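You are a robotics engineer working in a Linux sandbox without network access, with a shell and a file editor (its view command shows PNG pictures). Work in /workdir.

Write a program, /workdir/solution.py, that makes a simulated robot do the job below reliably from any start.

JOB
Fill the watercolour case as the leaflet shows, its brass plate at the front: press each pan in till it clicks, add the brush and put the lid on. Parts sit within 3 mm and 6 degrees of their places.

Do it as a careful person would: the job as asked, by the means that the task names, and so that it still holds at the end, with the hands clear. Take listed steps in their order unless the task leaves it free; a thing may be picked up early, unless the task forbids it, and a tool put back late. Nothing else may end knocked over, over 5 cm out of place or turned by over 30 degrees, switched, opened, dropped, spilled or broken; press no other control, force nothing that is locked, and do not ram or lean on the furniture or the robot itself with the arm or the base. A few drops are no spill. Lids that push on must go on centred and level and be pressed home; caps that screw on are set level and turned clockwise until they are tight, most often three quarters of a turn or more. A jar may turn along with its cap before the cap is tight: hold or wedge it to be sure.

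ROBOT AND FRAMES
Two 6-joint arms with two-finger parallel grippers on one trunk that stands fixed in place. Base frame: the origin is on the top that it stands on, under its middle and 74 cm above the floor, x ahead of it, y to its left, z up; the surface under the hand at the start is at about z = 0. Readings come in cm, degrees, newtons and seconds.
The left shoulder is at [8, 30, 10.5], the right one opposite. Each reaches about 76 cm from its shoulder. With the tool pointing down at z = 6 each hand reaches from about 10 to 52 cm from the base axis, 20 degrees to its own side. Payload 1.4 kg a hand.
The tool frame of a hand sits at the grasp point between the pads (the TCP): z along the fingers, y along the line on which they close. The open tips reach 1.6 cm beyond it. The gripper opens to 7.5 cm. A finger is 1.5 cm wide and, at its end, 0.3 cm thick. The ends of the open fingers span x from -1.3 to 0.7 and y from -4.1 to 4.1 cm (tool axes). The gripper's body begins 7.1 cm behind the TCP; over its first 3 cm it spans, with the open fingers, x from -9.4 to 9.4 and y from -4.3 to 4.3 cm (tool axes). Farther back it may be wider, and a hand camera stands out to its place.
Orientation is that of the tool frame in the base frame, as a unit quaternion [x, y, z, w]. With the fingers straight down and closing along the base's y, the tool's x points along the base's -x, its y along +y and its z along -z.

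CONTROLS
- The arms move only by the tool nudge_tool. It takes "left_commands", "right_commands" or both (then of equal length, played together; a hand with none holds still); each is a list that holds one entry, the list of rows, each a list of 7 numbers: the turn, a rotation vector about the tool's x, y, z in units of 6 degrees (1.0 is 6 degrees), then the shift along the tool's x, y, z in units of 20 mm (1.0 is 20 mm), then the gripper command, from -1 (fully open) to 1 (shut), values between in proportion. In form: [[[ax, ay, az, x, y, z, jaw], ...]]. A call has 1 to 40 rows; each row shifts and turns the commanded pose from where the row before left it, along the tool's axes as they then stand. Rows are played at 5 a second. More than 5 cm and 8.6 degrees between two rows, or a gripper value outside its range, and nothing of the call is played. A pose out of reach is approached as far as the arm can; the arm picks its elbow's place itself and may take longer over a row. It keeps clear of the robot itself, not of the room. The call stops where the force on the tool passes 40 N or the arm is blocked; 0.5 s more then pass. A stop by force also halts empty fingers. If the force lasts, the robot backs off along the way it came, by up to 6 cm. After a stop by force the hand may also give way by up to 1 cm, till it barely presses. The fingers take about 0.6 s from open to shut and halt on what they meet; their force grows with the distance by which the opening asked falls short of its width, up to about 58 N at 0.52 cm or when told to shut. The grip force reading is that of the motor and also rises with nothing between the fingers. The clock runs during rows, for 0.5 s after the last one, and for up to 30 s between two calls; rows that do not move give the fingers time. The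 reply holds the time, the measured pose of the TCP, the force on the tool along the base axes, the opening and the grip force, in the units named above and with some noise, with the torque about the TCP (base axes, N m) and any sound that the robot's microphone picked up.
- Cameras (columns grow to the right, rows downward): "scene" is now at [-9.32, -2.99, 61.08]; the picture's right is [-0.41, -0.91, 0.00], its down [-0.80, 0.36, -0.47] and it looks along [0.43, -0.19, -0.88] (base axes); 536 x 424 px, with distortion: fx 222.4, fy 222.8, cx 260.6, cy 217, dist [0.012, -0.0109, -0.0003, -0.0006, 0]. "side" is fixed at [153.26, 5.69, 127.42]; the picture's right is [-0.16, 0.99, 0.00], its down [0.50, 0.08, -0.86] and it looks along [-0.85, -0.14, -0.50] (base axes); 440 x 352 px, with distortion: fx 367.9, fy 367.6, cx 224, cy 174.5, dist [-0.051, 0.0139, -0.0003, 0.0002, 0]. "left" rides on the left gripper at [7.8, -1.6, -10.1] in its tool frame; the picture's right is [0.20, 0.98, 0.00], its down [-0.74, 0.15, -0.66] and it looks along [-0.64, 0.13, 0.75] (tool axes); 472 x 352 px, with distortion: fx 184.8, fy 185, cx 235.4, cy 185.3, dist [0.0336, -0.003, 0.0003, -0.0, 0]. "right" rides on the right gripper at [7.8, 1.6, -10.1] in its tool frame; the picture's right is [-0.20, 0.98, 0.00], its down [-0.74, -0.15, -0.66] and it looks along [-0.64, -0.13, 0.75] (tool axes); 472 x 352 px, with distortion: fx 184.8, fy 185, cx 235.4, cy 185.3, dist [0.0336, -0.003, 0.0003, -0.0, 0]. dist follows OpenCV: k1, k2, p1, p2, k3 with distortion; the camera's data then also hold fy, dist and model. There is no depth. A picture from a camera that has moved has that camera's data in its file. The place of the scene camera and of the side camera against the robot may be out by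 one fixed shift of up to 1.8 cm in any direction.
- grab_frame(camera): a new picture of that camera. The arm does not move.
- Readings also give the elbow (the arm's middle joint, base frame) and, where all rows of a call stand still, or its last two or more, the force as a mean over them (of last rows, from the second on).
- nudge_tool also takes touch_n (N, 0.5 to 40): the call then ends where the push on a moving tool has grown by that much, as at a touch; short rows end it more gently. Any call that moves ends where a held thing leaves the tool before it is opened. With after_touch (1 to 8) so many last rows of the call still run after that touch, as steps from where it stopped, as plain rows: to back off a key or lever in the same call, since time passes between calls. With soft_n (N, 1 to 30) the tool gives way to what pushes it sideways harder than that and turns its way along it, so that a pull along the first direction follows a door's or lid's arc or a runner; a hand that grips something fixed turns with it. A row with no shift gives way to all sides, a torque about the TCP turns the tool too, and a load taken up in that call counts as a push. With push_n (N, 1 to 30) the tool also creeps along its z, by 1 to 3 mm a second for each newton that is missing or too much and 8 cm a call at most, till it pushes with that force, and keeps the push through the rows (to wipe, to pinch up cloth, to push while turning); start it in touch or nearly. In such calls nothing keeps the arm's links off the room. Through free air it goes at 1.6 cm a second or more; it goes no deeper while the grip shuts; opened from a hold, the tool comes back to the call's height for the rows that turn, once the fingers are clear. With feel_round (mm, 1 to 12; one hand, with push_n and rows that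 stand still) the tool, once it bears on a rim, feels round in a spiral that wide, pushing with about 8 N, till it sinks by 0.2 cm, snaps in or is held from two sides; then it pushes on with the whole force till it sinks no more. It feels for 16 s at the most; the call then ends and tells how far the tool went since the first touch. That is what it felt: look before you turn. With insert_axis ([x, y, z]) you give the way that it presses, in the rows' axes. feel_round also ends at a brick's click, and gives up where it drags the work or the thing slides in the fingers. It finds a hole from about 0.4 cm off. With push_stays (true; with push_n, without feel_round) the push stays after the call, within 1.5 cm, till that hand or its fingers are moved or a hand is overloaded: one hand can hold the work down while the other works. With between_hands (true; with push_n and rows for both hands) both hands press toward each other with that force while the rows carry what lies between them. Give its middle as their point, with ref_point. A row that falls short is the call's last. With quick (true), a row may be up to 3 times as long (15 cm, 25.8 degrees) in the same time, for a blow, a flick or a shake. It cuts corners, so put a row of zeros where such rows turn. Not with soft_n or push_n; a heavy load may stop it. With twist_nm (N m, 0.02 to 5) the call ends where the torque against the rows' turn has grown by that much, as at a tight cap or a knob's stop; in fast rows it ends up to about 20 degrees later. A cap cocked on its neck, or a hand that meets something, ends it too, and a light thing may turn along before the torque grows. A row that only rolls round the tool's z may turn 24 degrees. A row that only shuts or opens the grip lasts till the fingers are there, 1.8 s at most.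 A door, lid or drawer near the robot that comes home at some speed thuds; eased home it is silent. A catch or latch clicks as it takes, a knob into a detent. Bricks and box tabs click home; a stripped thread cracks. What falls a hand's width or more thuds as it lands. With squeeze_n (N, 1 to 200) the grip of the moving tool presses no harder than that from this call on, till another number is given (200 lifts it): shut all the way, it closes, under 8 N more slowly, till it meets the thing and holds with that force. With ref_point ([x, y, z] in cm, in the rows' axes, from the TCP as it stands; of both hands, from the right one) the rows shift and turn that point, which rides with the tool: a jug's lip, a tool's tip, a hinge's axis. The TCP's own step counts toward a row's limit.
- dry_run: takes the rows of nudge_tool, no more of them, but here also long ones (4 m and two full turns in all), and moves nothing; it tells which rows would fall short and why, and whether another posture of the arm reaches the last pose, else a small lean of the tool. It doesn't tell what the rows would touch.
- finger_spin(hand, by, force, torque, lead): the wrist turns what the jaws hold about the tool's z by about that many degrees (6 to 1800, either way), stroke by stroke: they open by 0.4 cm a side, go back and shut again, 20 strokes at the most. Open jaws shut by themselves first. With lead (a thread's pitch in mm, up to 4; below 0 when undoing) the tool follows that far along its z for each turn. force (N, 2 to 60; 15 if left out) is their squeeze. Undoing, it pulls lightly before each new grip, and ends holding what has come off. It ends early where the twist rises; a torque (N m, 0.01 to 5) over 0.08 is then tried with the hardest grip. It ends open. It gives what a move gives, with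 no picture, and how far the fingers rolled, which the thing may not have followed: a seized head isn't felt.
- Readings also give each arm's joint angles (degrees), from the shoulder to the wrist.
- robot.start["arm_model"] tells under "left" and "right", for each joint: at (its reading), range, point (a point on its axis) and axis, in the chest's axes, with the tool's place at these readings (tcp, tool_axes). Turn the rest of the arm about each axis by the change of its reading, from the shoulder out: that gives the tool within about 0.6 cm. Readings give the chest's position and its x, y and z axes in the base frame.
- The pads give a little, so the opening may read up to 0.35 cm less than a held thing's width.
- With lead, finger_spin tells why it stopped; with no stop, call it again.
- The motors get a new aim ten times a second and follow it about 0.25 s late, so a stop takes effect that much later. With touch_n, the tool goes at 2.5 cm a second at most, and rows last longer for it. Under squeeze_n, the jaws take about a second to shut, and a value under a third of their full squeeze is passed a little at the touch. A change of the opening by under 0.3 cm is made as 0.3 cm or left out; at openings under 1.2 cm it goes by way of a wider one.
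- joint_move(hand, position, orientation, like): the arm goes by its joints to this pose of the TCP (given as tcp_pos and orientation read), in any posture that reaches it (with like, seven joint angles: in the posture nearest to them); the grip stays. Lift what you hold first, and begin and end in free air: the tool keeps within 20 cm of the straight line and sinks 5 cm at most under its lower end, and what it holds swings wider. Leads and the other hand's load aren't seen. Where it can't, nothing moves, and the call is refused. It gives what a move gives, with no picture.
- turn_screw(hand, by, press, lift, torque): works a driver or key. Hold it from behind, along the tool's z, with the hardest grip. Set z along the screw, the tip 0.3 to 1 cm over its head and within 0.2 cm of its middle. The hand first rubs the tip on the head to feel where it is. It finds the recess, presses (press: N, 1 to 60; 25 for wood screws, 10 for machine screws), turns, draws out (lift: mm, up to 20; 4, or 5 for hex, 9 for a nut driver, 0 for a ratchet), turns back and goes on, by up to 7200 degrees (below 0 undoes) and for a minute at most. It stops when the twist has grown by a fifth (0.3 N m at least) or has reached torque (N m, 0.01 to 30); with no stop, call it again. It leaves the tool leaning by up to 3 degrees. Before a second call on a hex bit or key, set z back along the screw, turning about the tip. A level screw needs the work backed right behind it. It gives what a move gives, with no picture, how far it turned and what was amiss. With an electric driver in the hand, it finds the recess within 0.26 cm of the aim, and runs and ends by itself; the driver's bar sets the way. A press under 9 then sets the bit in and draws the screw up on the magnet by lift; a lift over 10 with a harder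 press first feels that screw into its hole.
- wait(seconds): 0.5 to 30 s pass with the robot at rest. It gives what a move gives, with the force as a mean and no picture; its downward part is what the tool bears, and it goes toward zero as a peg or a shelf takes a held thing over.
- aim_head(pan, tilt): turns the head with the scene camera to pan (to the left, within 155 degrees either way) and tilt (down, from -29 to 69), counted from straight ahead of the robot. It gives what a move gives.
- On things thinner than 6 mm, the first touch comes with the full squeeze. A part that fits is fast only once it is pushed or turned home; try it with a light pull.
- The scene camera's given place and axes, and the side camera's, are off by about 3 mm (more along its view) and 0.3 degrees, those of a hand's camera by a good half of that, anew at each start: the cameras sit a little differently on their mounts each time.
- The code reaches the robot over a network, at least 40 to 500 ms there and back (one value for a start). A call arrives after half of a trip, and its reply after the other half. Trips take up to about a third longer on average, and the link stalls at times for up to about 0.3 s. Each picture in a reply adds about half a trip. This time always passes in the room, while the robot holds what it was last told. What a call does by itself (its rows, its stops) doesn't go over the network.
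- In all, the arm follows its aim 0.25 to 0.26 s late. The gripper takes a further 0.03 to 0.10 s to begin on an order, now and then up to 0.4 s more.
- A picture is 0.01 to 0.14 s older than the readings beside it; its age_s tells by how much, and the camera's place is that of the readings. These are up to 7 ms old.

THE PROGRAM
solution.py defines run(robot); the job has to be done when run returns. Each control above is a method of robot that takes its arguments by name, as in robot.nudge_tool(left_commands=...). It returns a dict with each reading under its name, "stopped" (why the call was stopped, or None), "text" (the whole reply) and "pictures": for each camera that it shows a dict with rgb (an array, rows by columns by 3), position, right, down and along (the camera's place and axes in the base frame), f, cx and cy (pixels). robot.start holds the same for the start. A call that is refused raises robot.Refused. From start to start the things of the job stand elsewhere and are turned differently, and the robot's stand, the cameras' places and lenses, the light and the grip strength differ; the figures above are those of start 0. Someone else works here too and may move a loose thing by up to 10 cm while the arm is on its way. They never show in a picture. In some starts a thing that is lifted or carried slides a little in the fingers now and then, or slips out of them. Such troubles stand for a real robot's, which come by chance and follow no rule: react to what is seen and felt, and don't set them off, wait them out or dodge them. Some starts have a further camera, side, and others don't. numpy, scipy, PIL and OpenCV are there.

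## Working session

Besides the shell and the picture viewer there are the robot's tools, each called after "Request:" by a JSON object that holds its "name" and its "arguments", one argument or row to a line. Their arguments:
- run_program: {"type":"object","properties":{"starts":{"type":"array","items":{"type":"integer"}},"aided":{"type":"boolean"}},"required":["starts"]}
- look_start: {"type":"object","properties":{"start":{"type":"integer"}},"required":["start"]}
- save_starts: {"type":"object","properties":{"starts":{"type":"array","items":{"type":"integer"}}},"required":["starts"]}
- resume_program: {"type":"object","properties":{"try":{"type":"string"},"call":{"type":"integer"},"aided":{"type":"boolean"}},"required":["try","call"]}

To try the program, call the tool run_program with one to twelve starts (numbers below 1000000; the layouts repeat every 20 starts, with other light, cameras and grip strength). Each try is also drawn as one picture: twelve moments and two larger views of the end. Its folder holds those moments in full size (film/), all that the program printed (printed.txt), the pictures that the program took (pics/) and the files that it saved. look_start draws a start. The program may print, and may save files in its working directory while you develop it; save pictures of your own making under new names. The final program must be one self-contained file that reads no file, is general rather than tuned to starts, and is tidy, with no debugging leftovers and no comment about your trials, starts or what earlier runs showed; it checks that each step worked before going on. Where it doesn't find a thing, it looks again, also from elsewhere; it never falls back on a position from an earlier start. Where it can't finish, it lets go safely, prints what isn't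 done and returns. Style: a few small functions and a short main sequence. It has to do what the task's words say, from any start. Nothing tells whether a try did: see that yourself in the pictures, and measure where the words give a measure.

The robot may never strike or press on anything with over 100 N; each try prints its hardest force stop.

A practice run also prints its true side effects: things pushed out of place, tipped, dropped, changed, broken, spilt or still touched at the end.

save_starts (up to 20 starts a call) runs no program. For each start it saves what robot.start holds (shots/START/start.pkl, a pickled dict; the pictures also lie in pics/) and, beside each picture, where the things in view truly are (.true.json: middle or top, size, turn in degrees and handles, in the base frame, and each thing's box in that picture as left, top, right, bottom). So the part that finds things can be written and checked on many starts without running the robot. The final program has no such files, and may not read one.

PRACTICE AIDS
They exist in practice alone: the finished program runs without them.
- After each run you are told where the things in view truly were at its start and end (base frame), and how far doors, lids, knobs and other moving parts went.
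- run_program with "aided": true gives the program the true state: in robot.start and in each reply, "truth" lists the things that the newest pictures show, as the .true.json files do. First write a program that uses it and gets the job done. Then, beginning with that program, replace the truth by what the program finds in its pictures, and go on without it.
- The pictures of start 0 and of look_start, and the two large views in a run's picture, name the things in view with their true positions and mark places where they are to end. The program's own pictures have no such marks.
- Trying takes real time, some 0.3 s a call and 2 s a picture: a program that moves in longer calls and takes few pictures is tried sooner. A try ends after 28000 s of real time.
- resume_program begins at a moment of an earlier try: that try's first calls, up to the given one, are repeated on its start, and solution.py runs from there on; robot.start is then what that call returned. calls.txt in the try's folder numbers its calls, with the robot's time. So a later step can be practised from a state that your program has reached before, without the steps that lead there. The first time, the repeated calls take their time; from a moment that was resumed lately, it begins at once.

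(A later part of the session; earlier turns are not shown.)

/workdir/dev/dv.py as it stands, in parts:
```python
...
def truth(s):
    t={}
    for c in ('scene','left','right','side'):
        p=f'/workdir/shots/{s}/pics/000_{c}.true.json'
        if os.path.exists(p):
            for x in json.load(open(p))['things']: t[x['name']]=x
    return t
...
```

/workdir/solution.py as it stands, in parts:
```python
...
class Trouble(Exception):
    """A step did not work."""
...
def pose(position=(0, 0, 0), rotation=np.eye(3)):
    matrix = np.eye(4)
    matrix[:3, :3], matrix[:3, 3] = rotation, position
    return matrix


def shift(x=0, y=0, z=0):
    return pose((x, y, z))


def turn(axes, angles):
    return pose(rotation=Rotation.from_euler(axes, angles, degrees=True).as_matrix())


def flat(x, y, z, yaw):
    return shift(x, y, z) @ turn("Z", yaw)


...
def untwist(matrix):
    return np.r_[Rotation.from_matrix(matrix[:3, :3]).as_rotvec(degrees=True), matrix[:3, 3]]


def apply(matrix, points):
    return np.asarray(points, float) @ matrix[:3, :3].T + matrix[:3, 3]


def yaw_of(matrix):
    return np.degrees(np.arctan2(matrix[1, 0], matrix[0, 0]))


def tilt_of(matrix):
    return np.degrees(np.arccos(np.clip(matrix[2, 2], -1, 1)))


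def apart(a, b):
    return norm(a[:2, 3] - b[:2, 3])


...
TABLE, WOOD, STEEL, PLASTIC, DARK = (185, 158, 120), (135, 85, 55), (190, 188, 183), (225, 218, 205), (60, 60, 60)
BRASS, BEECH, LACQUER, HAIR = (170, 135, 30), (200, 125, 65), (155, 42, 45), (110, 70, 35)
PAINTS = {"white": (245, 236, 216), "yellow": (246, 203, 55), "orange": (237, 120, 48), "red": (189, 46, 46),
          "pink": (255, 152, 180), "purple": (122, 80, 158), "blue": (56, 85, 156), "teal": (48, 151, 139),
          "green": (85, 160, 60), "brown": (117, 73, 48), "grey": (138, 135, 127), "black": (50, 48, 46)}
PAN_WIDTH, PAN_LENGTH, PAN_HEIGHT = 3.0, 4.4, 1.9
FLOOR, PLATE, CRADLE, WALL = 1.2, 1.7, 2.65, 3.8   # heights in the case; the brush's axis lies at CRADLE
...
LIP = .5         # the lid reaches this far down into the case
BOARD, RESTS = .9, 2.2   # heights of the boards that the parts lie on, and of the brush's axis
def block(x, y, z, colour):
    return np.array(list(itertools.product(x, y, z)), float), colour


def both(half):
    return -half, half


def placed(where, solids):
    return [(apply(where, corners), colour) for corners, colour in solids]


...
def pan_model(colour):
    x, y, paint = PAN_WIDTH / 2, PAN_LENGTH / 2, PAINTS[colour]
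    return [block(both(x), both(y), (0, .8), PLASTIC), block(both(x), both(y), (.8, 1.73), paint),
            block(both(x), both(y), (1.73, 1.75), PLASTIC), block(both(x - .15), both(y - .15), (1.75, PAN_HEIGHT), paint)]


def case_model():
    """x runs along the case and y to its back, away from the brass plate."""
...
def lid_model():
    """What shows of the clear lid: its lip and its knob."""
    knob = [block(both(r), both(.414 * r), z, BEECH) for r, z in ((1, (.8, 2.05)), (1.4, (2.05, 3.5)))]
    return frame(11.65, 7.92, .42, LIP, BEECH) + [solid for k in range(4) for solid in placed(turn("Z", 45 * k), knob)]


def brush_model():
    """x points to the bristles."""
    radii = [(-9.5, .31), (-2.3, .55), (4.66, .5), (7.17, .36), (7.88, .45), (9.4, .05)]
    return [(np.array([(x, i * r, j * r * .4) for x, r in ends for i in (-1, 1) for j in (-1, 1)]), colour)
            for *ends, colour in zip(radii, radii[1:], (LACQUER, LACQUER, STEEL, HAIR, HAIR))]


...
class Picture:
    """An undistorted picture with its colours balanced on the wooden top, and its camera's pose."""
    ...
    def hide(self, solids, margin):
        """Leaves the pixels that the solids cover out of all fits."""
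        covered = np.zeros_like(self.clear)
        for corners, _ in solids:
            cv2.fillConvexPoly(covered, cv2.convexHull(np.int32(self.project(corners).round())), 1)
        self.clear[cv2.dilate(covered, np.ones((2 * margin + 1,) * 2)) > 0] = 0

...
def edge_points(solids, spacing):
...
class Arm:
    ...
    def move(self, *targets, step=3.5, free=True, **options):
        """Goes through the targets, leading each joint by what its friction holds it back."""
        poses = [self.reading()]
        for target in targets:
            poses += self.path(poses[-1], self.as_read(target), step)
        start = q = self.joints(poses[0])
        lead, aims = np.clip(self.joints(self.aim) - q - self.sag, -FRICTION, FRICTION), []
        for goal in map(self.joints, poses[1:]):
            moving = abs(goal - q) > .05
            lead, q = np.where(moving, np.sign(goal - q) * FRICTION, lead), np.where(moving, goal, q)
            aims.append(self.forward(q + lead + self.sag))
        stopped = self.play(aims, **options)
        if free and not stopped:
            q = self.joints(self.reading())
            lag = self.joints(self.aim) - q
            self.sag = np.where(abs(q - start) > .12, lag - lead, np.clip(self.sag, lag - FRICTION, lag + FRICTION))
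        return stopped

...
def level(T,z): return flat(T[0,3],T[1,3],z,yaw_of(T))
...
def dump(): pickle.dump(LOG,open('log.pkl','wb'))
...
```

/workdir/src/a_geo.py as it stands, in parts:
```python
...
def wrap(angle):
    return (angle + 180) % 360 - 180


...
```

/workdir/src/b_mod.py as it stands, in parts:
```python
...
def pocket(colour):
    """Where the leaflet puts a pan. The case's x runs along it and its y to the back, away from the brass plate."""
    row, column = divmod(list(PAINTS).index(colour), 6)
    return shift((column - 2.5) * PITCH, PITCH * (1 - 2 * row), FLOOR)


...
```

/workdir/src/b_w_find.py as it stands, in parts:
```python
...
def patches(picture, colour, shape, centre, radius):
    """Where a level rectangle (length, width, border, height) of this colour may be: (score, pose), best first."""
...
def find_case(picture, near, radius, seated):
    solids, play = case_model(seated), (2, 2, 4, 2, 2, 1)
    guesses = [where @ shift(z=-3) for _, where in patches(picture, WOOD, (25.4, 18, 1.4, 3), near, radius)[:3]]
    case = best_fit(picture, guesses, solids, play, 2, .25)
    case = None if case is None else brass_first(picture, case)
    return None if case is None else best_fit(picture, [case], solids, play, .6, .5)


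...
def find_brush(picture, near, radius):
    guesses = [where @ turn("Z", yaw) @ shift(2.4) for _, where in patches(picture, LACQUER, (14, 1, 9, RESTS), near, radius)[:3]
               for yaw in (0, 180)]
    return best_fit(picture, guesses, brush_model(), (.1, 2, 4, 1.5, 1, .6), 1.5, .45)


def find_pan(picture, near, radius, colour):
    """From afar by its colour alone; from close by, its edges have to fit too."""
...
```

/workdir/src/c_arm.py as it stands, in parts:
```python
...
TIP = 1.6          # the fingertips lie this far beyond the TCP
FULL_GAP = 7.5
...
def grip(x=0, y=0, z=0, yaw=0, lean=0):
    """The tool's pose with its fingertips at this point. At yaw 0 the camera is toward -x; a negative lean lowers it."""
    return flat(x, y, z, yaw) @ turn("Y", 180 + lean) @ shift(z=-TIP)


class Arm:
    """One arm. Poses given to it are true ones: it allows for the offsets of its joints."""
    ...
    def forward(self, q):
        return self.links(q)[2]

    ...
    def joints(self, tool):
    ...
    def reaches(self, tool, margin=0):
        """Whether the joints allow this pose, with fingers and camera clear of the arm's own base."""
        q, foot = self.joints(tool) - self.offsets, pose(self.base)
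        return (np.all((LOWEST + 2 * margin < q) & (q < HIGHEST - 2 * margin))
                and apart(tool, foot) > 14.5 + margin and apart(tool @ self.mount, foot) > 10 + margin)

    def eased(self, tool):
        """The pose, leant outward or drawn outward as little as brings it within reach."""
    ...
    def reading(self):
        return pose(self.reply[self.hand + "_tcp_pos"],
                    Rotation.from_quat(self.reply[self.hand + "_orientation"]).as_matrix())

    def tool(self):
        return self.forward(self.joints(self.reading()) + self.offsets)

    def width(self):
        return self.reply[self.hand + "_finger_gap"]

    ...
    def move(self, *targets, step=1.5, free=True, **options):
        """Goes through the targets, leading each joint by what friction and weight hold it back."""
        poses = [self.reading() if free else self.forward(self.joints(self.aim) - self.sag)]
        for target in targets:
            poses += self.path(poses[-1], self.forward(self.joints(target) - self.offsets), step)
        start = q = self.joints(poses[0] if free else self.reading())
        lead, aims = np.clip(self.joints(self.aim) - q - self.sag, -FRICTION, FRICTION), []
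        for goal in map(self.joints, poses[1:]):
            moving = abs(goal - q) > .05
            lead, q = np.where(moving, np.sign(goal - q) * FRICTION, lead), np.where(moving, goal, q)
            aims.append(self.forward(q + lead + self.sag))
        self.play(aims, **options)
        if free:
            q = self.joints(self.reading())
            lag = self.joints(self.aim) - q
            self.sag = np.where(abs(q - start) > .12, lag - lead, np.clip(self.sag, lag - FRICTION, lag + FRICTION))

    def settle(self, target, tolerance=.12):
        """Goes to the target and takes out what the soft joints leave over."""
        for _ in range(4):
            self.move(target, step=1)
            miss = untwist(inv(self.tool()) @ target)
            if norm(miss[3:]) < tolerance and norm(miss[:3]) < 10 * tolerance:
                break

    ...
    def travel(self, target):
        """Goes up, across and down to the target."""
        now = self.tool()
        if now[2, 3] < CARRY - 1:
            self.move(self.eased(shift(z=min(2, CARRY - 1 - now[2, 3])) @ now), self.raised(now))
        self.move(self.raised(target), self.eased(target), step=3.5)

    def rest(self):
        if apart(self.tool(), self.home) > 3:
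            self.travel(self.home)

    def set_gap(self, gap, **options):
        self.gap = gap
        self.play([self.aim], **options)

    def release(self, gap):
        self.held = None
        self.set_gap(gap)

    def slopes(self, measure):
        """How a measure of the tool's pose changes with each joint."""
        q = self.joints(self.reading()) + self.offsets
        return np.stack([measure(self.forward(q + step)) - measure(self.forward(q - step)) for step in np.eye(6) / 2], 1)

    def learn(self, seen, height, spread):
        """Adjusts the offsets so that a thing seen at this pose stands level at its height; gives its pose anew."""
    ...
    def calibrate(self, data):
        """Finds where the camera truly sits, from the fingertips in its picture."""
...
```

View /workdir/view/a.png

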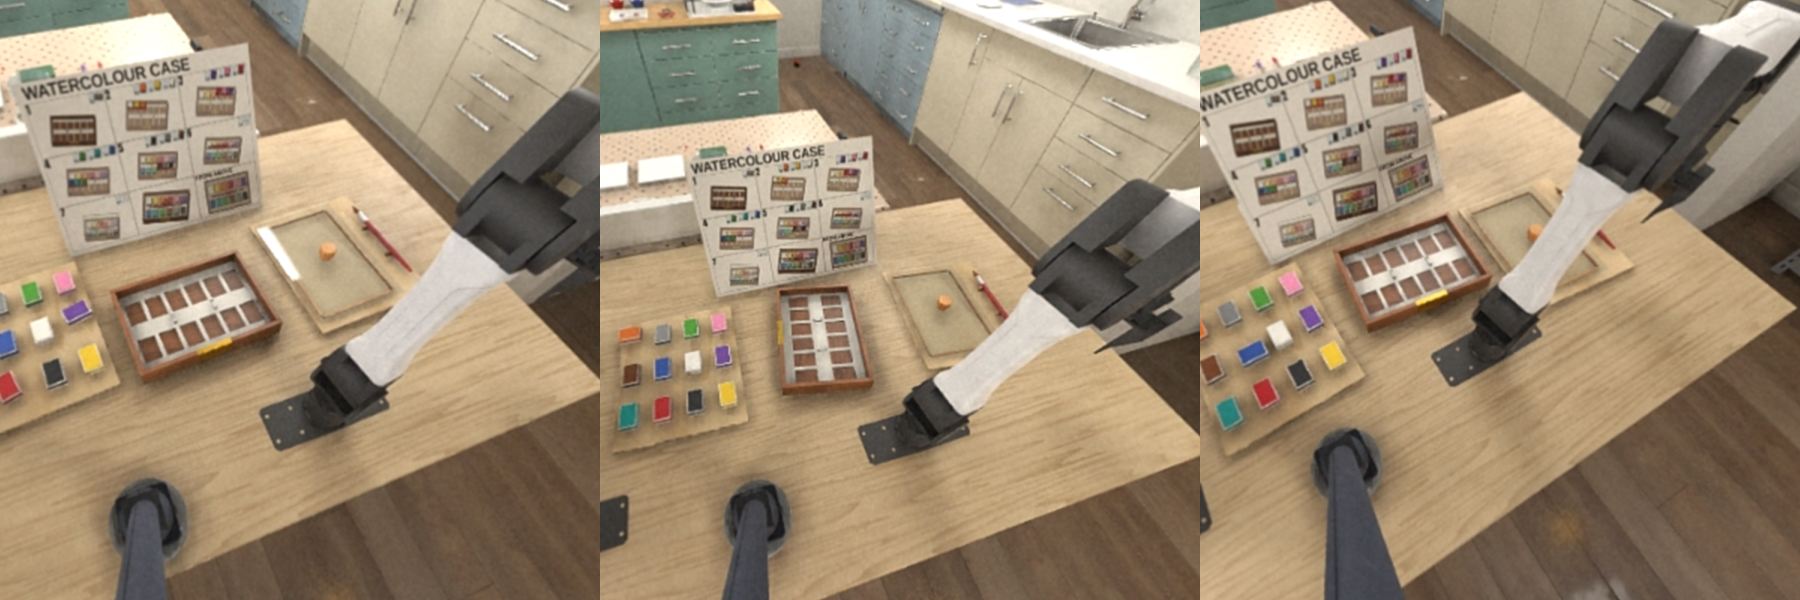

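```bash
cd /workdir; python3 - <<'E'
s=open('src/c_arm.py').read()
s=s.replace('''        poses = [self.reading() if free else self.forward(self.joints(self.aim) - self.sag)]
''','''        poses = [self.reading()]
''').replace('''self.joints(poses[0] if free else self.reading())''','''self.joints(poses[0])''')
s=s.replace('''    def slopes(self, measure):''','''    def take(self, thing, widths, squeeze):
        """Shuts the fingers on a thing at this pose."""
        self.set_gap(0, squeeze_n=squeeze)
        if not widths[0] < self.width() < widths[1]:
            raise Trouble("the fingers did not close on it")
        self.held = inv(self.tool()) @ thing

    def slopes(self, measure):''')
open('src/c_arm.py','w').write(s)
s=open('src/b_w_find.py').read()
s=s.replace('''@ shift(2.4) for _, where in patches(picture, LACQUER, (14, 1, 9, RESTS), near, radius)[:3]
               for yaw in (0, 180)]''','''@ shift(x) for _, where in patches(picture, LACQUER, (14, 1, 9, RESTS), near, radius)[:2]
               for yaw in (0, 180) for x in (-1.5, .5, 2.5, 4.5)]''')
open('src/b_w_find.py','w').write(s)
E
cat > src/d_job.py <<'E'
# ---------------------------------------------------------------- keeping track of the things

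WORKPLACE = np.array([28.0, -15.0])   # the middle of the area in which the search begins
LEANS = (-6, -13, -20)


def clearance(where, half, points):
    """How far the nearest of the points is from a level rectangle with these half sides."""
    own = abs(apply(inv(level(where)), points)[:, :2]) - half
    return (norm(np.maximum(own, 0), axis=1) + np.minimum(own.max(1), 0)).min()


def facing(thing, like):
    """Of the two poses of a thing that looks the same turned round, the one nearer to like."""
    return thing if thing[:3, 0] @ like[:3, 0] > 0 else thing @ turn("Z", 180)


class Bench:
    """The two arms and the last known poses of the things."""

    def __init__(self, robot):
        self.robot, self.left, self.right = robot, Arm(robot, "left"), Arm(robot, "right")
        self.right.home = self.right.eased(grip(26, -52, 9, -20))
        self.head_error = np.zeros(3)
        self.case = self.lid = self.brush = None
        self.pans = {}     # the loose ones
        self.cells = []    # where pans lay at first, on their board
        self.seated = []

    def overview(self):
        """Takes the arms aside and gives the head camera's picture."""
        self.left.rest()
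        self.right.rest()
        picture = Picture(self.robot.grab_frame(camera="scene")["pictures"]["scene"])
        picture.place[:3, 3] -= self.head_error
        picture.hide(self.left.solids() + self.right.solids(), 0)
        return picture

    def views(self, near):
        """Pictures from the right hand, from several spots round a place."""
        for x, y, roll in ((0, 0, 0), (0, 0, 70), (0, 0, -70), (-9, 0, 0), (9, 0, 0), (0, 10, 0), (0, -10, 0)):
            spot = near + [x, y] - self.right.base[:2]
            bearing, radius = np.clip(np.degrees(np.arctan2(spot[1], spot[0])), -65, 60), np.clip(norm(spot), 21, 40)
            self.right.travel(pose(self.right.base * [1, 1, 0]) @ turn("Z", bearing) @ grip(radius, 0, 10, -roll))
            yield self.right.look()

    def seek(self, name, find, near, pictures=()):
        for picture in itertools.chain(pictures, self.views(near)):
            found = find(picture, near, 24)
            if found is not None:
                return found
        raise Trouble(f"the {name} was not found")

    def survey(self):
        """Finds the case and the loose pans anew."""
        picture = self.overview()
        near = WORKPLACE if self.case is None else self.case[:2, 3]
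        case = self.seek("case", lambda *view: find_case(*view, self.seated), near, [picture])
        self.case = flat(*case[:2, 3], 0, yaw_of(case))
        picture.hide(placed(case, case_model()), 1)
        if self.lid is not None:
            picture.hide(placed(self.lid, [block(both(13), both(9), (0, 1), DARK)]), 1)
        near = np.mean([cell[:2, 3] for cell in self.cells], 0) if self.cells else case[:2, 3] + [0, 28]
        found = {colour: find_pan(picture, near, 27, colour) for colour in PAINTS if colour not in self.seated}
        self.pans = {colour: pan for colour, pan in found.items() if pan is not None}
        return case

    def sight_case(self, picture=None, off=1.0):
        """Fits the case in the right hand's picture, which also trues the arm."""
        picture = picture or self.right.look()
        case, share = fit(picture, self.case, case_model(self.seated), (2, 2, 2, 1, 1, 1), off)
        if share < .5:
            raise Trouble("the case is not where it was")
        self.case = self.right.learn(case, 0, (.3, .3, .1))

    def sight_held(self, solids, play, around=()):
        """Fits what the right hand holds, and gives the picture."""
        arm = self.right
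        picture = arm.look()
        thing, share = fit(picture, arm.tool() @ arm.held, solids, play, .5, around)
        if share > .35:
            arm.held = inv(arm.tool()) @ thing
        picture.hide(placed(arm.tool() @ arm.held, solids), 2)
        return picture

    def room(self, points, colour):
        """How far these points are from the other loose pans."""
        return min([3] + [clearance(pan, (PAN_WIDTH / 2, PAN_LENGTH / 2), points)
                          for other, pan in self.pans.items() if other != colour])


def get_bearings(bench):
    """Trues the arms and the head camera against the case, and finds the lid, the brush and the pans."""
    for arm in (bench.left, bench.right):
        arm.calibrate(bench.robot.start["pictures"][arm.hand])
    before, right = bench.survey(), bench.right
    bench.case = right.learn(bench.seek("case", lambda *view: find_case(*view, []), before[:2, 3]), 0, (.3, .3, .1))
    right.travel(grip(*bench.case[:2, 3], 7, 80))
    bench.sight_case(off=1.5)
    by_hand = bench.case
    bench.lid = bench.seek("lid", find_lid, by_hand[:2, 3] - [0, 27], [bench.overview()])
    bench.brush = bench.seek("brush", find_brush, bench.lid[:2, 3] - [0, 10])
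    after = bench.survey()
    if apart(before, after) > .6:
        raise Trouble("the case was moved")
    bench.head_error += after[:3, 3] - by_hand[:3, 3]
    bench.survey()
    bench.cells = list(bench.pans.values())


# ---------------------------------------------------------------- the case

def brush_grip(bench, case, margin):
    """A grip that reaches both the brush and its place in the case, or None."""
    for lean, x, yaw in itertools.product((0, 10, -10, 20), (0, 1.5), (0, 180)):
        hold = grip(x, 0, -.65, yaw, lean)
        if bench.right.reaches(bench.brush @ hold) and all(bench.right.reaches(case @ shift(z=z) @ hold, margin) for z in (CRADLE, 6)):
            return hold
    return None


def workable(bench, case, margin):
    """Whether the brass plate is at the front and the right hand reaches all places in the case."""
    hold = grip(z=1, yaw=180, lean=LEANS[1])
    return (abs(wrap(yaw_of(case) + 90)) < 30 and brush_grip(bench, case, margin) is not None
            and all(bench.right.reaches(case @ pocket(colour) @ hold, margin) for colour in PAINTS if colour not in bench.seated))


def better_place(bench):
    """A workable pose for the case, near the present one and clear of the boards."""
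    x, y = bench.case[:2, 3]
    pans = [pan[:3, 3] for pan in bench.cells + list(bench.pans.values())]
    rim = edge_points(placed(bench.lid, [block(both(12.5), both(8.8), (0, .1), DARK)]), 1)[0]

    def cost(case):
        room = min(clearance(case, (12.5, 8.8), pans) - 3.5, clearance(case, (12.5, 8.8), rim) - 1.5)
        return apart(case, bench.case) + abs(yaw_of(case) + 90) / 10 + 10 * max(2 - room, 0)

    places = [flat(a, b, 0, yaw) for a in np.arange(24, max(x, 30) + 1) for b in y + np.arange(-12, 13) for yaw in (-90, -80, -70)]
    for case in sorted(places, key=cost):
        if workable(bench, case, 2):
            return case
    raise Trouble("there is no room for the case")


def shift_case(bench, goal):
    """Takes the case by a wall and carries it to the goal, or as far toward it as the wrist turns."""
    arm, start = bench.right, level(bench.case)
    way, angle = goal[:3, 3] - start[:3, 3], wrap(yaw_of(goal) - yaw_of(start))
    walls = [(0, -8.4, 0), (0, 8.4, 0), (12.1, 0, 90), (-12.1, 0, 90)]
    for part, (x, y, yaw), flip in itertools.product((1, .6, .3), walls, (0, 180)):
        hold = grip(x, y, PLATE + .4, yaw + flip)
        stations = [pose(way * t) @ start @ turn("Z", angle * t) for t in np.linspace(0, part, 7)]
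        if all(arm.reaches(shift(z=2) @ station @ hold, 1.5) for station in stations):
            break
    else:
        raise Trouble("no wall of the case is within reach")
    arm.gap = 3
    for height in (4, 2.3):
        arm.travel(shift(z=height) @ bench.case @ hold) if height > 3 else arm.move(shift(z=height) @ bench.case @ hold)
        bench.sight_case()
    arm.settle(bench.case @ hold, .25)
    arm.take(bench.case, (.3, 1.3), 200)
    arm.move(*[shift(z=2.5) @ station @ hold for station in stations], step=1, free=False)
    arm.move(stations[-1] @ hold, step=.7, free=False)
    arm.release(3)
    bench.case = stations[-1]


def ready_case(bench):
    """Looks at everything anew, and sets the case so that it can be worked on."""
    bench.survey()
    for _ in range(4):
        if workable(bench, bench.case, .7):
            return
        shift_case(bench, better_place(bench))
        bench.survey()
    raise Trouble("the case could not be set straight")


# ---------------------------------------------------------------- the pans

def pan_gap(hold):
    """The opening with which to come down on a pan."""
    return 1.4 + (PAN_LENGTH if abs(hold[1, 1]) > .7 else PAN_WIDTH)


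def finger_room(bench, colour, pan, hold):
    tips = [(x, side * (pan_gap(hold) / 2 + .2), TIP) for x in (-.8, 0, .7) for side in (-1, 1)]
    return bench.room(apply(pan @ hold, tips), colour)


def pan_grips(bench, arm, colour, pan, yaws):
    """The grips that reach a pan and leave room for the fingers; yaws 0 and 180 take it by its ends."""
    other = bench.left if arm is bench.right else bench.right
    holds = [grip(z=1, yaw=yaw, lean=lean) for lean in LEANS for yaw in yaws]
    holds = [hold for hold in holds if arm.reaches(pan @ hold, 1.5) and apart(pan, other.home) > (18 if arm is bench.right else 0)]
    return [hold for hold in holds if finger_room(bench, colour, pan, hold) > .35]


def take_pan(bench, arm, colour, hold):
    """Picks a pan up, and gives the pose that it had."""
    pan, solids = bench.pans[colour], pan_model(colour)
    on_board = any(apart(pan, cell) < 2 for cell in bench.cells)
    arm.gap = pan_gap(hold)
    arm.travel(shift(z=3.8) @ level(pan) @ hold)
    seen = find_pan(arm.look(), pan[:2, 3], 4, colour)
    if seen is None:
        raise Trouble(f"the {colour} pan is not where it was")
    pan = facing(seen, pan)
    for height in (2.2, 1.3):
        pan = arm.learn(pan, BOARD, (2, 2, .2)) if on_board else pan
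        arm.move(shift(z=height) @ level(pan) @ hold)
        pan, share = fit(arm.look(), pan, solids, (3, 3, 4, .6, .6, .4))
        if share < .35:
            raise Trouble(f"the {colour} pan is not where it was")
    arm.settle(shift(z=1.3) @ level(pan) @ hold, .15)
    arm.settle(level(pan) @ hold, .15)
    arm.take(pan, (pan_gap(hold) - 1.8, pan_gap(hold) - 1.2), 50)
    return pan


def put_pan_down(bench, arm, colour, error=np.zeros(3)):
    """Sets the held pan on a free part of the board, from where the right hand can take it."""
    spots = [flat(*cell[:2, 3], BOARD, yaw) for cell in bench.cells for yaw in (90, -90)]
    outline = [(x, y, 0) for x in both(PAN_WIDTH / 2) for y in both(PAN_LENGTH / 2)] + [(0, 0, 0)]
    spots = [spot for spot in spots if bench.room(apply(spot, outline), colour) > 1 and arm.reaches(spot @ inv(arm.held), 1)
             and clearance(bench.case, (12.5, 8.8), [spot[:3, 3]]) > 4 and pan_grips(bench, bench.right, colour, spot, (0, 180))]
    if not spots:
        raise Trouble(f"there is no free place for the {colour} pan")
    spot = min(spots, key=lambda spot: apart(spot, bench.case) / 3 - bench.room(apply(spot, outline), colour))
    target = pose(error) @ spot @ inv(arm.held)
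    arm.travel(shift(z=2.3) @ target)
    arm.move(shift(z=-.15) @ target, step=.6, free=False)
    arm.release(arm.width() + 1.3)


def bring_pan_near(bench, colour):
    """Moves a pan that the right hand cannot take by its ends to where it can."""
    pan = bench.pans[colour]
    options = [(arm, hold) for arm in (bench.left, bench.right) for hold in pan_grips(bench, arm, colour, pan, (90, 270, 0, 180))]
    if not options:
        raise Trouble(f"the {colour} pan is out of reach")
    arm, hold = min(options, key=lambda o: abs(o[0].joints(pan @ o[1])[5]) / 60 + tilt_of(o[1] @ turn("X", 180)) / 20
                    - min(finger_room(bench, colour, pan, o[1]), 1))
    error = (take_pan(bench, arm, colour, hold) - pan)[:3, 3] * [1, 1, 0]
    put_pan_down(bench, arm, colour, error * (norm(error) < 2.5))


def press_pan_in(bench, colour, side):
    """Dips a corner of the held pan into its pocket, draws it against the rim, levels it and presses till it clicks."""
    arm, seat = bench.right, pocket(colour)
    way = np.array([-np.sign(seat[0, 3]), side])
    corner = shift(*way * [PAN_WIDTH / 2, PAN_LENGTH / 2])

    def at(x, y, z, pitch=8, roll=5):
        tilt = corner @ turn("XY", way[::-1] * [-roll, pitch]) @ inv(corner)
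        return bench.case @ seat @ shift(*way * [x, y], z) @ tilt @ inv(arm.held)

    for height in (3.8, 1.5):
        (arm.travel if height > 3 else arm.move)(at(-.3, -.3, height))
        around = placed(bench.case, case_model(bench.seated))
        bench.sight_case(bench.sight_held(pan_model(colour), (1, 3, 1, .3, .1, .3), around))
    for height in (1.1, .8):
        arm.move(at(-.3, -.3, height))
    arm.clicked = False
    for station in ((-.3, -.3, -.1), (.6, .6, -.35), (.6, .5, -.4, 8, 0), (.5, .1, -.6, 0, 0)):
        arm.move(at(*station), step=.5, free=False)
    for depth in (2, 3.2, 4.4):
        if arm.clicked or (inv(bench.case @ seat) @ arm.tool() @ arm.held)[2, 3] > .3 and depth > 2:
            break
        arm.move(at(0, 0, -depth, 0, 0), step=1, free=False)
    arm.move(at(0, 0, -.1, 0, 0), step=1.5, free=False)
    return arm.clicked


def add_pan(bench, colour):
    arm = bench.right
    for _ in range(3):
        ready_case(bench)
        if colour not in bench.pans:
            bench.pans[colour] = bench.seek(f"{colour} pan", lambda *view: find_pan(*view, colour), bench.case[:2, 3])
        holds = pan_grips(bench, arm, colour, bench.pans[colour], (0, 180))
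        if holds:
            break
        bring_pan_near(bench, colour)
    else:
        raise Trouble(f"the {colour} pan could not be brought within reach")
    take_pan(bench, arm, colour, holds[0])
    arm.held = facing(arm.held, inv(grip(yaw=180)))
    if not any(press_pan_in(bench, colour, side) for side in (1, -1, 1, -1)):
        raise Trouble(f"the {colour} pan did not click")
    arm.release(5.4)
    bench.seated.append(colour)


# ---------------------------------------------------------------- the brush and the lid

def take_brush(bench):
    arm, solids = bench.right, brush_model()
    arm.gap = 3.5
    bench.brush = bench.seek("brush", find_brush, bench.brush[:2, 3])
    ready_case(bench)
    hold = brush_grip(bench, bench.case, 0)
    brush = bench.brush
    for height in (4.5, 2.5, 1.5):
        (arm.travel if height > 3 else arm.move)(shift(z=height) @ level(brush) @ hold)
        brush, share = fit(arm.look(), brush, solids, (.1, 2, 2, 1, .6, .6), 1)
        if share < .45:
            raise Trouble("the brush is not where it was")
    arm.settle(level(brush) @ hold)
    arm.take(brush, (.6, 1.3), 25)


def add_brush(bench):
    arm, solids = bench.right, brush_model()
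    take_brush(bench)
    for height in (3.2, 1.2):
        (arm.travel if height > 3 else arm.move)(bench.case @ shift(z=CRADLE + height) @ inv(arm.held))
        around = placed(bench.case, case_model(bench.seated))
        bench.sight_case(bench.sight_held(solids, (.1, 2, 1, .4, .1, .15), around))
    arm.settle(bench.case @ shift(z=CRADLE + .8) @ inv(arm.held), .08)
    arm.move(bench.case @ shift(z=CRADLE - .15) @ inv(arm.held), step=.3, free=False)
    arm.release(1.9)
    arm.travel(bench.case @ grip(0, -2, 6.5, 90))
    picture = arm.look()
    bench.sight_case(picture)


def add_lid(bench):
    arm, solids = bench.right, lid_model()
    bench.survey()
    arm.gap = 5
    lid = bench.lid = bench.seek("lid", find_lid, bench.lid[:2, 3])
    options = [(grip(z=1.3, yaw=yaw), shift(z=WALL - LIP) @ turn("Z", flip)) for yaw in range(0, 360, 15) for flip in (0, 180)]
    hold, seat = min(options, key=lambda o: max(abs(arm.joints(lid @ o[0])[5]), abs(arm.joints(bench.case @ o[1] @ o[0])[5])))
    for height in (4.5, 2.7):
        (arm.travel if height > 3 else arm.move)(shift(z=height) @ level(lid) @ hold)
        lid, share = fit(arm.look(), lid, solids, (2, 2, 2, 1, 1, 1), 1)
        if share < .45:
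            raise Trouble("the lid is not where it was")
        lid = arm.learn(lid, BOARD, (.4, .4, .15))
    arm.settle(lid @ hold)
    arm.take(lid, (2.2, 3.2), 50)
    arm.move(shift(z=4) @ arm.tool())
    bench.sight_held(solids, (3, 3, 3, .3, .3, .3))
    for height in (3.1, 1.3):
        (arm.travel if height > 3 else arm.move)(bench.case @ shift(z=height) @ seat @ inv(arm.held))
        around = placed(bench.case, case_model(bench.seated))
        bench.sight_case(bench.sight_held(solids, (1, 1, 1, .1, .1, .1), around))
    arm.settle(bench.case @ shift(z=.9) @ seat @ inv(arm.held), .08)
    arm.move(bench.case @ shift(z=-.3) @ seat @ inv(arm.held), step=.3, free=False)
    arm.move(bench.case @ shift(z=-2) @ seat @ inv(arm.held), step=.5, free=False)
    arm.move(bench.case @ seat @ inv(arm.held), step=1, free=False)
    arm.release(5)
    arm.travel(shift(z=4) @ arm.tool())
    arm.look()


# ---------------------------------------------------------------- the job

def let_go(bench, colour=None):
    """After a mishap: sets a held pan down, and opens the hands."""
    for arm in (bench.left, bench.right):
        if arm.held is not None and colour and arm.width() > 2:
            put_pan_down(bench, arm, colour)
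        if arm.gap == 0:
            arm.release(min(arm.width() + 1.5, FULL_GAP))


def attempt(step, bench, *colour):
    """Does a step, and begins it afresh after a mishap."""
    for left in range(5, -1, -1):
        try:
            return step(bench, *colour)
        except Trouble as trouble:
            print(f"{step.__name__}{colour}: {trouble}")
            if not left:
                raise
            let_go(bench, *colour)


def run(robot):
    bench, colours = Bench(robot), list(PAINTS)
    try:
        attempt(get_bearings, bench)
        for first in range(0, len(colours), 3):   # the leaflet adds three pans in each of its steps
            for colour in sorted(colours[first:first + 3], key=lambda c: apart(bench.pans.get(c, bench.case), pose(bench.right.base))):
                attempt(add_pan, bench, colour)
        attempt(add_brush, bench)
        attempt(add_lid, bench)
        print("Done: the pans are clicked in, the brush is in and the lid is on.")
    except Trouble as trouble:
        print(f"Not done: {trouble}.")
    bench.right.rest()
E
cat > dev/hook.py <<'E'

# ======== dev hooks
import sys,pickle,os,time,traceback
np.set_printoptions(precision=2,suppress=True,linewidth=200,legacy='1.25')
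def xyzy(T): return 'None' if T is None else '[%.2f %.2f %.2f | %.1f t%.1f]'%(*T[:3,3],yaw_of(T),tilt_of(T))
class Spy:
    def __init__(s,r): s.r=r;s.start=r.start;s.truth={t['name']:t for t in r.start.get('truth',[])};s.Refused=r.Refused;s.n=0;s.t=0;s.f=open('trace.txt','w',buffering=1)
    def __getattr__(s,k):
        def f(**a):
            r=getattr(s.r,k)(**a);s.n+=1;s.last=r;s.t=r.get('time_s',s.t)
            for t in r.get('truth',[]) or []: s.truth[t['name']]=t
            if k=='nudge_tool':
                h='left' if 'left_commands' in a else 'right';rows=a[h+'_commands'][0]
                ex=[l for l in r['text'].split('\n') if not l.startswith(('left_','right_','chest','head','time_s','stops so far','hardest'))]
                s.f.write(f"{s.n} t{r['time_s']} {h} n{len(rows)} { {k:v for k,v in a.items() if 'commands' not in k} or ''} p{r[h+'_tcp_pos']} F{r[h+'_contact_force']} g{r[h+'_finger_gap']} {ex or ''}\n")
            return r
        return f
SPY=[None];DEPTH=[0];BENCH=[None]
def say(*a): SPY[0].f.write('  '*DEPTH[0]+'# '+' '.join(map(str,a))+'\n')
def tru(n):
    t=[v for k,v in SPY[0].truth.items() if n in k]
    return (t[0]['centre'],t[0]['yaw'],t[0]['tilt']) if t else ''
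def wrapfn(name):
    f=globals()[name]
    def g(*a,**k):
        say('>',name,SPY[0].n,*[x if isinstance(x,(str,int)) else xyzy(x) for x in a if isinstance(x,(str,int)) or getattr(x,'shape',0)==(4,4)])
        if name in('add_pan','add_brush','add_lid') and not DEPTH[0]:
            b=a[0];st={k:v for k,v in vars(b).items() if k not in('robot','left','right')}
            for h in('left','right'): st[h]={k:v for k,v in vars(getattr(b,h)).items() if k!='robot'};st[h]['reply']={k:v for k,v in st[h]['reply'].items() if k!='pictures'}
            pickle.dump(st,open(f'state{SPY[0].n}.pkl','wb'))
        DEPTH[0]+=1
        try: r=f(*a,**k)
        except Trouble as e: say('TROUBLE',name,e);raise
        finally: DEPTH[0]-=1
        if r is not None or name.startswith('find'): say('<',name,xyzy(r) if r is None or getattr(r,'shape',0)==(4,4) else r)
        return r
    g.__name__=name;globals()[name]=g
for n in 'get_bearings shift_case better_place take_pan put_pan_down bring_pan_near press_pan_in add_pan take_brush add_brush add_lid let_go take_lid lay_brush lower_lid check_brush check_lid right_pan'.split():
    if n in globals(): wrapfn(n)
_fit=fit;QUIET=[0];PICS=[]
def fit(picture,guess,solids,*a,**k):
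    T,q=_fit(picture,guess,solids,*a,**k)
    if not QUIET[0]: say('fit',len(solids),'q%.2f'%q,xyzy(T),'d',untwist(inv(guess)@T))
    return T,q
def quiet(name):
    f=globals()[name]
    def g(*a,**k):
        QUIET[0]+=1
        try: r=f(*a,**k)
        finally: QUIET[0]-=1
        if not(name=='find_pan' and a[0].place[2,3]>40 and r is not None): say(name,a[3] if name=='find_pan' else '',xyzy(r))
        return r
    globals()[name]=g
for n in('find_case','find_lid','find_brush','find_pan'): quiet(n)
_look=Arm.look
def look(self):
    p=_look(self);d=SPY[0].last['pictures'][self.hand]
    os.makedirs('log',exist_ok=True);pickle.dump(dict(data=d,place=p.place,tool=self.tool(),width=self.width(),held=self.held,case=BENCH[0].case,seated=list(BENCH[0].seated),truth=dict(SPY[0].truth)),open(f'log/{SPY[0].n}.pkl','wb'))
    say('look',SPY[0].n,self.hand,xyzy(self.tool()),'off',self.offsets);return p
Arm.look=look
_init=Bench.__init__
def init(self,robot): _init(self,robot);BENCH[0]=self
Bench.__init__=init
_run=run
def run(robot):
    SPY[0]=Spy(robot);t0=time.process_time()
    try: (globals().get('experiment') or _run)(SPY[0])
    except Exception: print(traceback.format_exc()[-900:]);say(traceback.format_exc())
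    say('END cpu',round(time.process_time()-t0))
E
cat > dev/mk.sh <<'E'
cd /workdir; (cat src/*.py; for f in "$@"; do cat $f; done) > solution.py
E
cat > dev/e10.py <<'E'
def experiment(robot):
    b=Bench(robot);attempt(get_bearings,b);say('head',b.head_error,'case',xyzy(b.case),tru('watercolour case'),'lid',xyzy(b.lid),tru('lid'),'brush',xyzy(b.brush),tru('brush'))
    attempt(ready_case,b);say('case',xyzy(b.case),tru('watercolour case'))
    attempt(add_brush,b);say('case',tru('watercolour case'),'brush',tru('brush'))
    attempt(add_lid,b);say('case',tru('watercolour case'),'lid',tru('lid'))
    b.right.rest()
E
ls src; sh dev/mk.sh dev/hook.py dev/e10.py; python3 -c "import solution"
```

```text
a_geo.py
b_mod.py
b_vis.py
b_w_find.py
c_arm.py
d_job.py
```

Request:
{"name": "run_program", "arguments": {
  "starts": [4,5,12],
  "aided": true
}}

```text
start 4: the program ran to its end; ended at 85 s after 65 calls; force stops 0; side effects: none; picture: runs/015_start4/film.png
truly, at the start (base frame, cm): watercolour case middle [28.8, -16.5, 1.9], turned -87.0 degrees; round watercolour brush middle [32.8, -57.2, 2.2], turned -87.0 degrees; clear case lid middle [32.1, -44.6, 2.7], turned 3.0 degrees; teal watercolour pan middle [26.0, 22.1, 1.9], turned -51.0 degrees; red watercolour pan middle [25.5, 15.6, 1.9], turned 105.0 degrees; black watercolour pan middle [25.4, 8.4, 1.9], turned -85.0 degrees; yellow watercolour pan middle [25.9, 2.4, 1.9], turned -85.0 degrees; brown watercolour pan middle [32.9, 21.0, 1.9], turned -85.0 degrees; blue watercolour pan middle [33.4, 15.0, 1.9], turned -85.0 degrees; white watercolour pan middle [33.9, 9.0, 1.9], turned -85.0 degrees; purple watercolour pan middle [35.7, 2.9, 1.9], turned 13.0 degrees; orange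 watercolour pan middle [41.4, 21.7, 1.9], turned -85.0 degrees; grey watercolour pan middle [41.9, 15.7, 1.9], turned -85.0 degrees; green watercolour pan middle [42.3, 9.7, 1.9], turned -85.0 degrees; pink watercolour pan middle [42.8, 3.7, 1.9], turned -85.0 degrees; paint pan board middle [33.6, 12.0, 0.5], turned -85.0 degrees
truly, at the end (base frame, cm): watercolour case middle [28.8, -16.5, 1.9], turned -87.0 degrees; round watercolour brush middle [28.9, -16.9, 2.7], turned -177.0 degrees; clear case lid middle [28.8, -16.6, 5.0], turned 93.0 degrees; teal watercolour pan middle [26.0, 22.1, 1.9], turned -51.0 degrees; red watercolour pan middle [25.5, 15.6, 1.9], turned 105.0 degrees; black watercolour pan middle [25.4, 8.4, 1.9], turned -85.0 degrees; yellow watercolour pan middle [25.9, 2.4, 1.9], turned -85.0 degrees; brown watercolour pan middle [32.9, 21.0, 1.9], turned -85.0 degrees; blue watercolour pan middle [33.4, 15.0, 1.9], turned -85.0 degrees; white watercolour pan middle [33.9, 9.0, 1.9], turned -85.0 degrees; purple watercolour pan middle [35.7, 2.9, 1.9], turned 13.0 degrees; orange watercolour pan middle [41.4, 21.7, 1.9], turned -85.0 degrees; grey watercolour pan middle [41.9, 15.7, 1.9], turned -85.0 degrees; green watercolour pan middle [42.3, 9.7, 1.9], turned -85.0 degrees; pink watercolour pan middle [42.8, 3.7, 1.9], turned -85.0 degrees; lid rest board middle [32.3, -47.4, 1.1], turned -87.0 degrees

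start 5: the program ran to its end; ended at 117 s after 78 calls; force stops 0; side effects: none; picture: runs/015_start5/film.png
truly, at the start (base frame, cm): watercolour case middle [29.6, -19.4, 1.9], turned 169.0 degrees; round watercolour brush middle [28.1, -61.5, 2.2], turned -95.0 degrees; clear case lid middle [29.2, -48.9, 2.7], turned -5.0 degrees; teal watercolour pan middle [21.9, 19.6, 1.9], turned -92.0 degrees; red watercolour pan middle [21.7, 13.6, 1.9], turned -92.0 degrees; black watercolour pan middle [21.5, 7.6, 1.9], turned -92.0 degrees; yellow watercolour pan middle [21.3, 1.6, 1.9], turned -92.0 degrees; brown watercolour pan middle [30.4, 19.3, 1.9], turned -92.0 degrees; blue watercolour pan middle [30.2, 13.3, 1.9], turned -92.0 degrees; white watercolour pan middle [30.0, 7.3, 1.9], turned -92.0 degrees; purple watercolour pan middle [29.8, 1.3, 1.9], turned -92.0 degrees; orange watercolour pan middle [40.4, 19.8, 1.9], turned -3.0 degrees; grey watercolour pan middle [38.7, 13.0, 1.9], turned -92.0 degrees; green watercolour pan middle [38.5, 7.0, 1.9], turned -92.0 degrees; pink watercolour pan middle [38.3, 1.0, 1.9], turned -92.0 degrees; watercolour case leaflet middle [57.1, -20.3, 13.3], turned -90.0 degrees
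truly, at the end (base frame, cm): watercolour case middle [28.6, -19.5, 1.9], turned -89.0 degrees; round watercolour brush middle [28.6, -19.9, 2.7], turned -179.0 degrees; clear case lid middle [28.7, -19.5, 5.0], turned 91.0 degrees; teal watercolour pan middle [21.9, 19.6, 1.9], turned -92.0 degrees; red watercolour pan middle [21.7, 13.6, 1.9], turned -92.0 degrees; black watercolour pan middle [21.5, 7.6, 1.9], turned -92.0 degrees; yellow watercolour pan middle [21.3, 1.6, 1.9], turned -92.0 degrees; brown watercolour pan middle [30.4, 19.3, 1.9], turned -92.0 degrees; blue watercolour pan middle [30.2, 13.3, 1.9], turned -92.0 degrees; white watercolour pan middle [30.0, 7.3, 1.9], turned -92.0 degrees; purple watercolour pan middle [29.8, 1.3, 1.9], turned -92.0 degrees; orange watercolour pan middle [40.4, 19.8, 1.9], turned -3.0 degrees; grey watercolour pan middle [38.7, 13.0, 1.9], turned -92.0 degrees; green watercolour pan middle [38.5, 7.0, 1.9], turned -92.0 degrees; pink watercolour pan middle [38.3, 1.0, 1.9], turned -92.0 degrees; lid rest board middle [29.0, -51.7, 1.1], turned -95.0 degrees

start 12: the program ran to its end; ended at 157 s after 94 calls; force stops 0; side effects: none; picture: runs/015_start12/film.png
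truly, at the start (base frame, cm): watercolour case middle [28.8, -27.9, 1.9], turned 10.0 degrees; round watercolour brush middle [35.3, -67.1, 2.2], turned -83.0 degrees; clear case lid middle [33.7, -54.6, 2.7], turned 7.0 degrees; teal watercolour pan middle [24.9, 11.3, 1.9], turned -87.0 degrees; red watercolour pan middle [26.8, 5.2, 1.9], turned 25.0 degrees; black watercolour pan middle [25.5, -0.7, 1.9], turned -87.0 degrees; yellow watercolour pan middle [25.9, -6.7, 1.9], turned -87.0 degrees; brown watercolour pan middle [33.4, 11.7, 1.9], turned -87.0 degrees; blue watercolour pan middle [33.7, 5.8, 1.9], turned -87.0 degrees; white watercolour pan middle [34.0, -0.2, 1.9], turned -87.0 degrees; purple watercolour pan middle [34.4, -6.2, 1.9], turned -87.0 degrees; orange watercolour pan middle [42.3, 13.9, 1.9], turned -96.0 degrees; grey watercolour pan middle [42.2, 6.2, 1.9], turned -87.0 degrees; green watercolour pan middle [42.5, 0.2, 1.9], turned -87.0 degrees; pink watercolour pan middle [42.8, -5.8, 1.9], turned -87.0 degrees; watercolour case leaflet middle [61.7, -23.5, 13.3], turned -88.0 degrees
truly, at the end (base frame, cm): watercolour case middle [32.1, -27.3, 1.9], turned -91.0 degrees; round watercolour brush middle [32.2, -27.9, 2.7], turned 179.0 degrees; clear case lid middle [32.6, -27.4, 5.3], turned 88.0 degrees; teal watercolour pan middle [24.9, 11.3, 1.9], turned -87.0 degrees; red watercolour pan middle [26.8, 5.2, 1.9], turned 25.0 degrees; black watercolour pan middle [25.5, -0.7, 1.9], turned -87.0 degrees; yellow watercolour pan middle [25.9, -6.7, 1.9], turned -87.0 degrees; brown watercolour pan middle [33.4, 11.7, 1.9], turned -87.0 degrees; blue watercolour pan middle [33.7, 5.8, 1.9], turned -87.0 degrees; white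 watercolour pan middle [34.0, -0.2, 1.9], turned -87.0 degrees; purple watercolour pan middle [34.4, -6.2, 1.9], turned -87.0 degrees; orange watercolour pan middle [42.3, 13.9, 1.9], turned -96.0 degrees; grey watercolour pan middle [42.2, 6.2, 1.9], turned -87.0 degrees; green watercolour pan middle [42.5, 0.2, 1.9], turned -87.0 degrees; pink watercolour pan middle [42.8, -5.8, 1.9], turned -87.0 degrees; lid rest board middle [34.1, -57.4, 1.1], turned -83.0 degrees
ready_case(): stopped in row 16 (right hand): the held thing left the tool; the commanded pose is now the measured one
```

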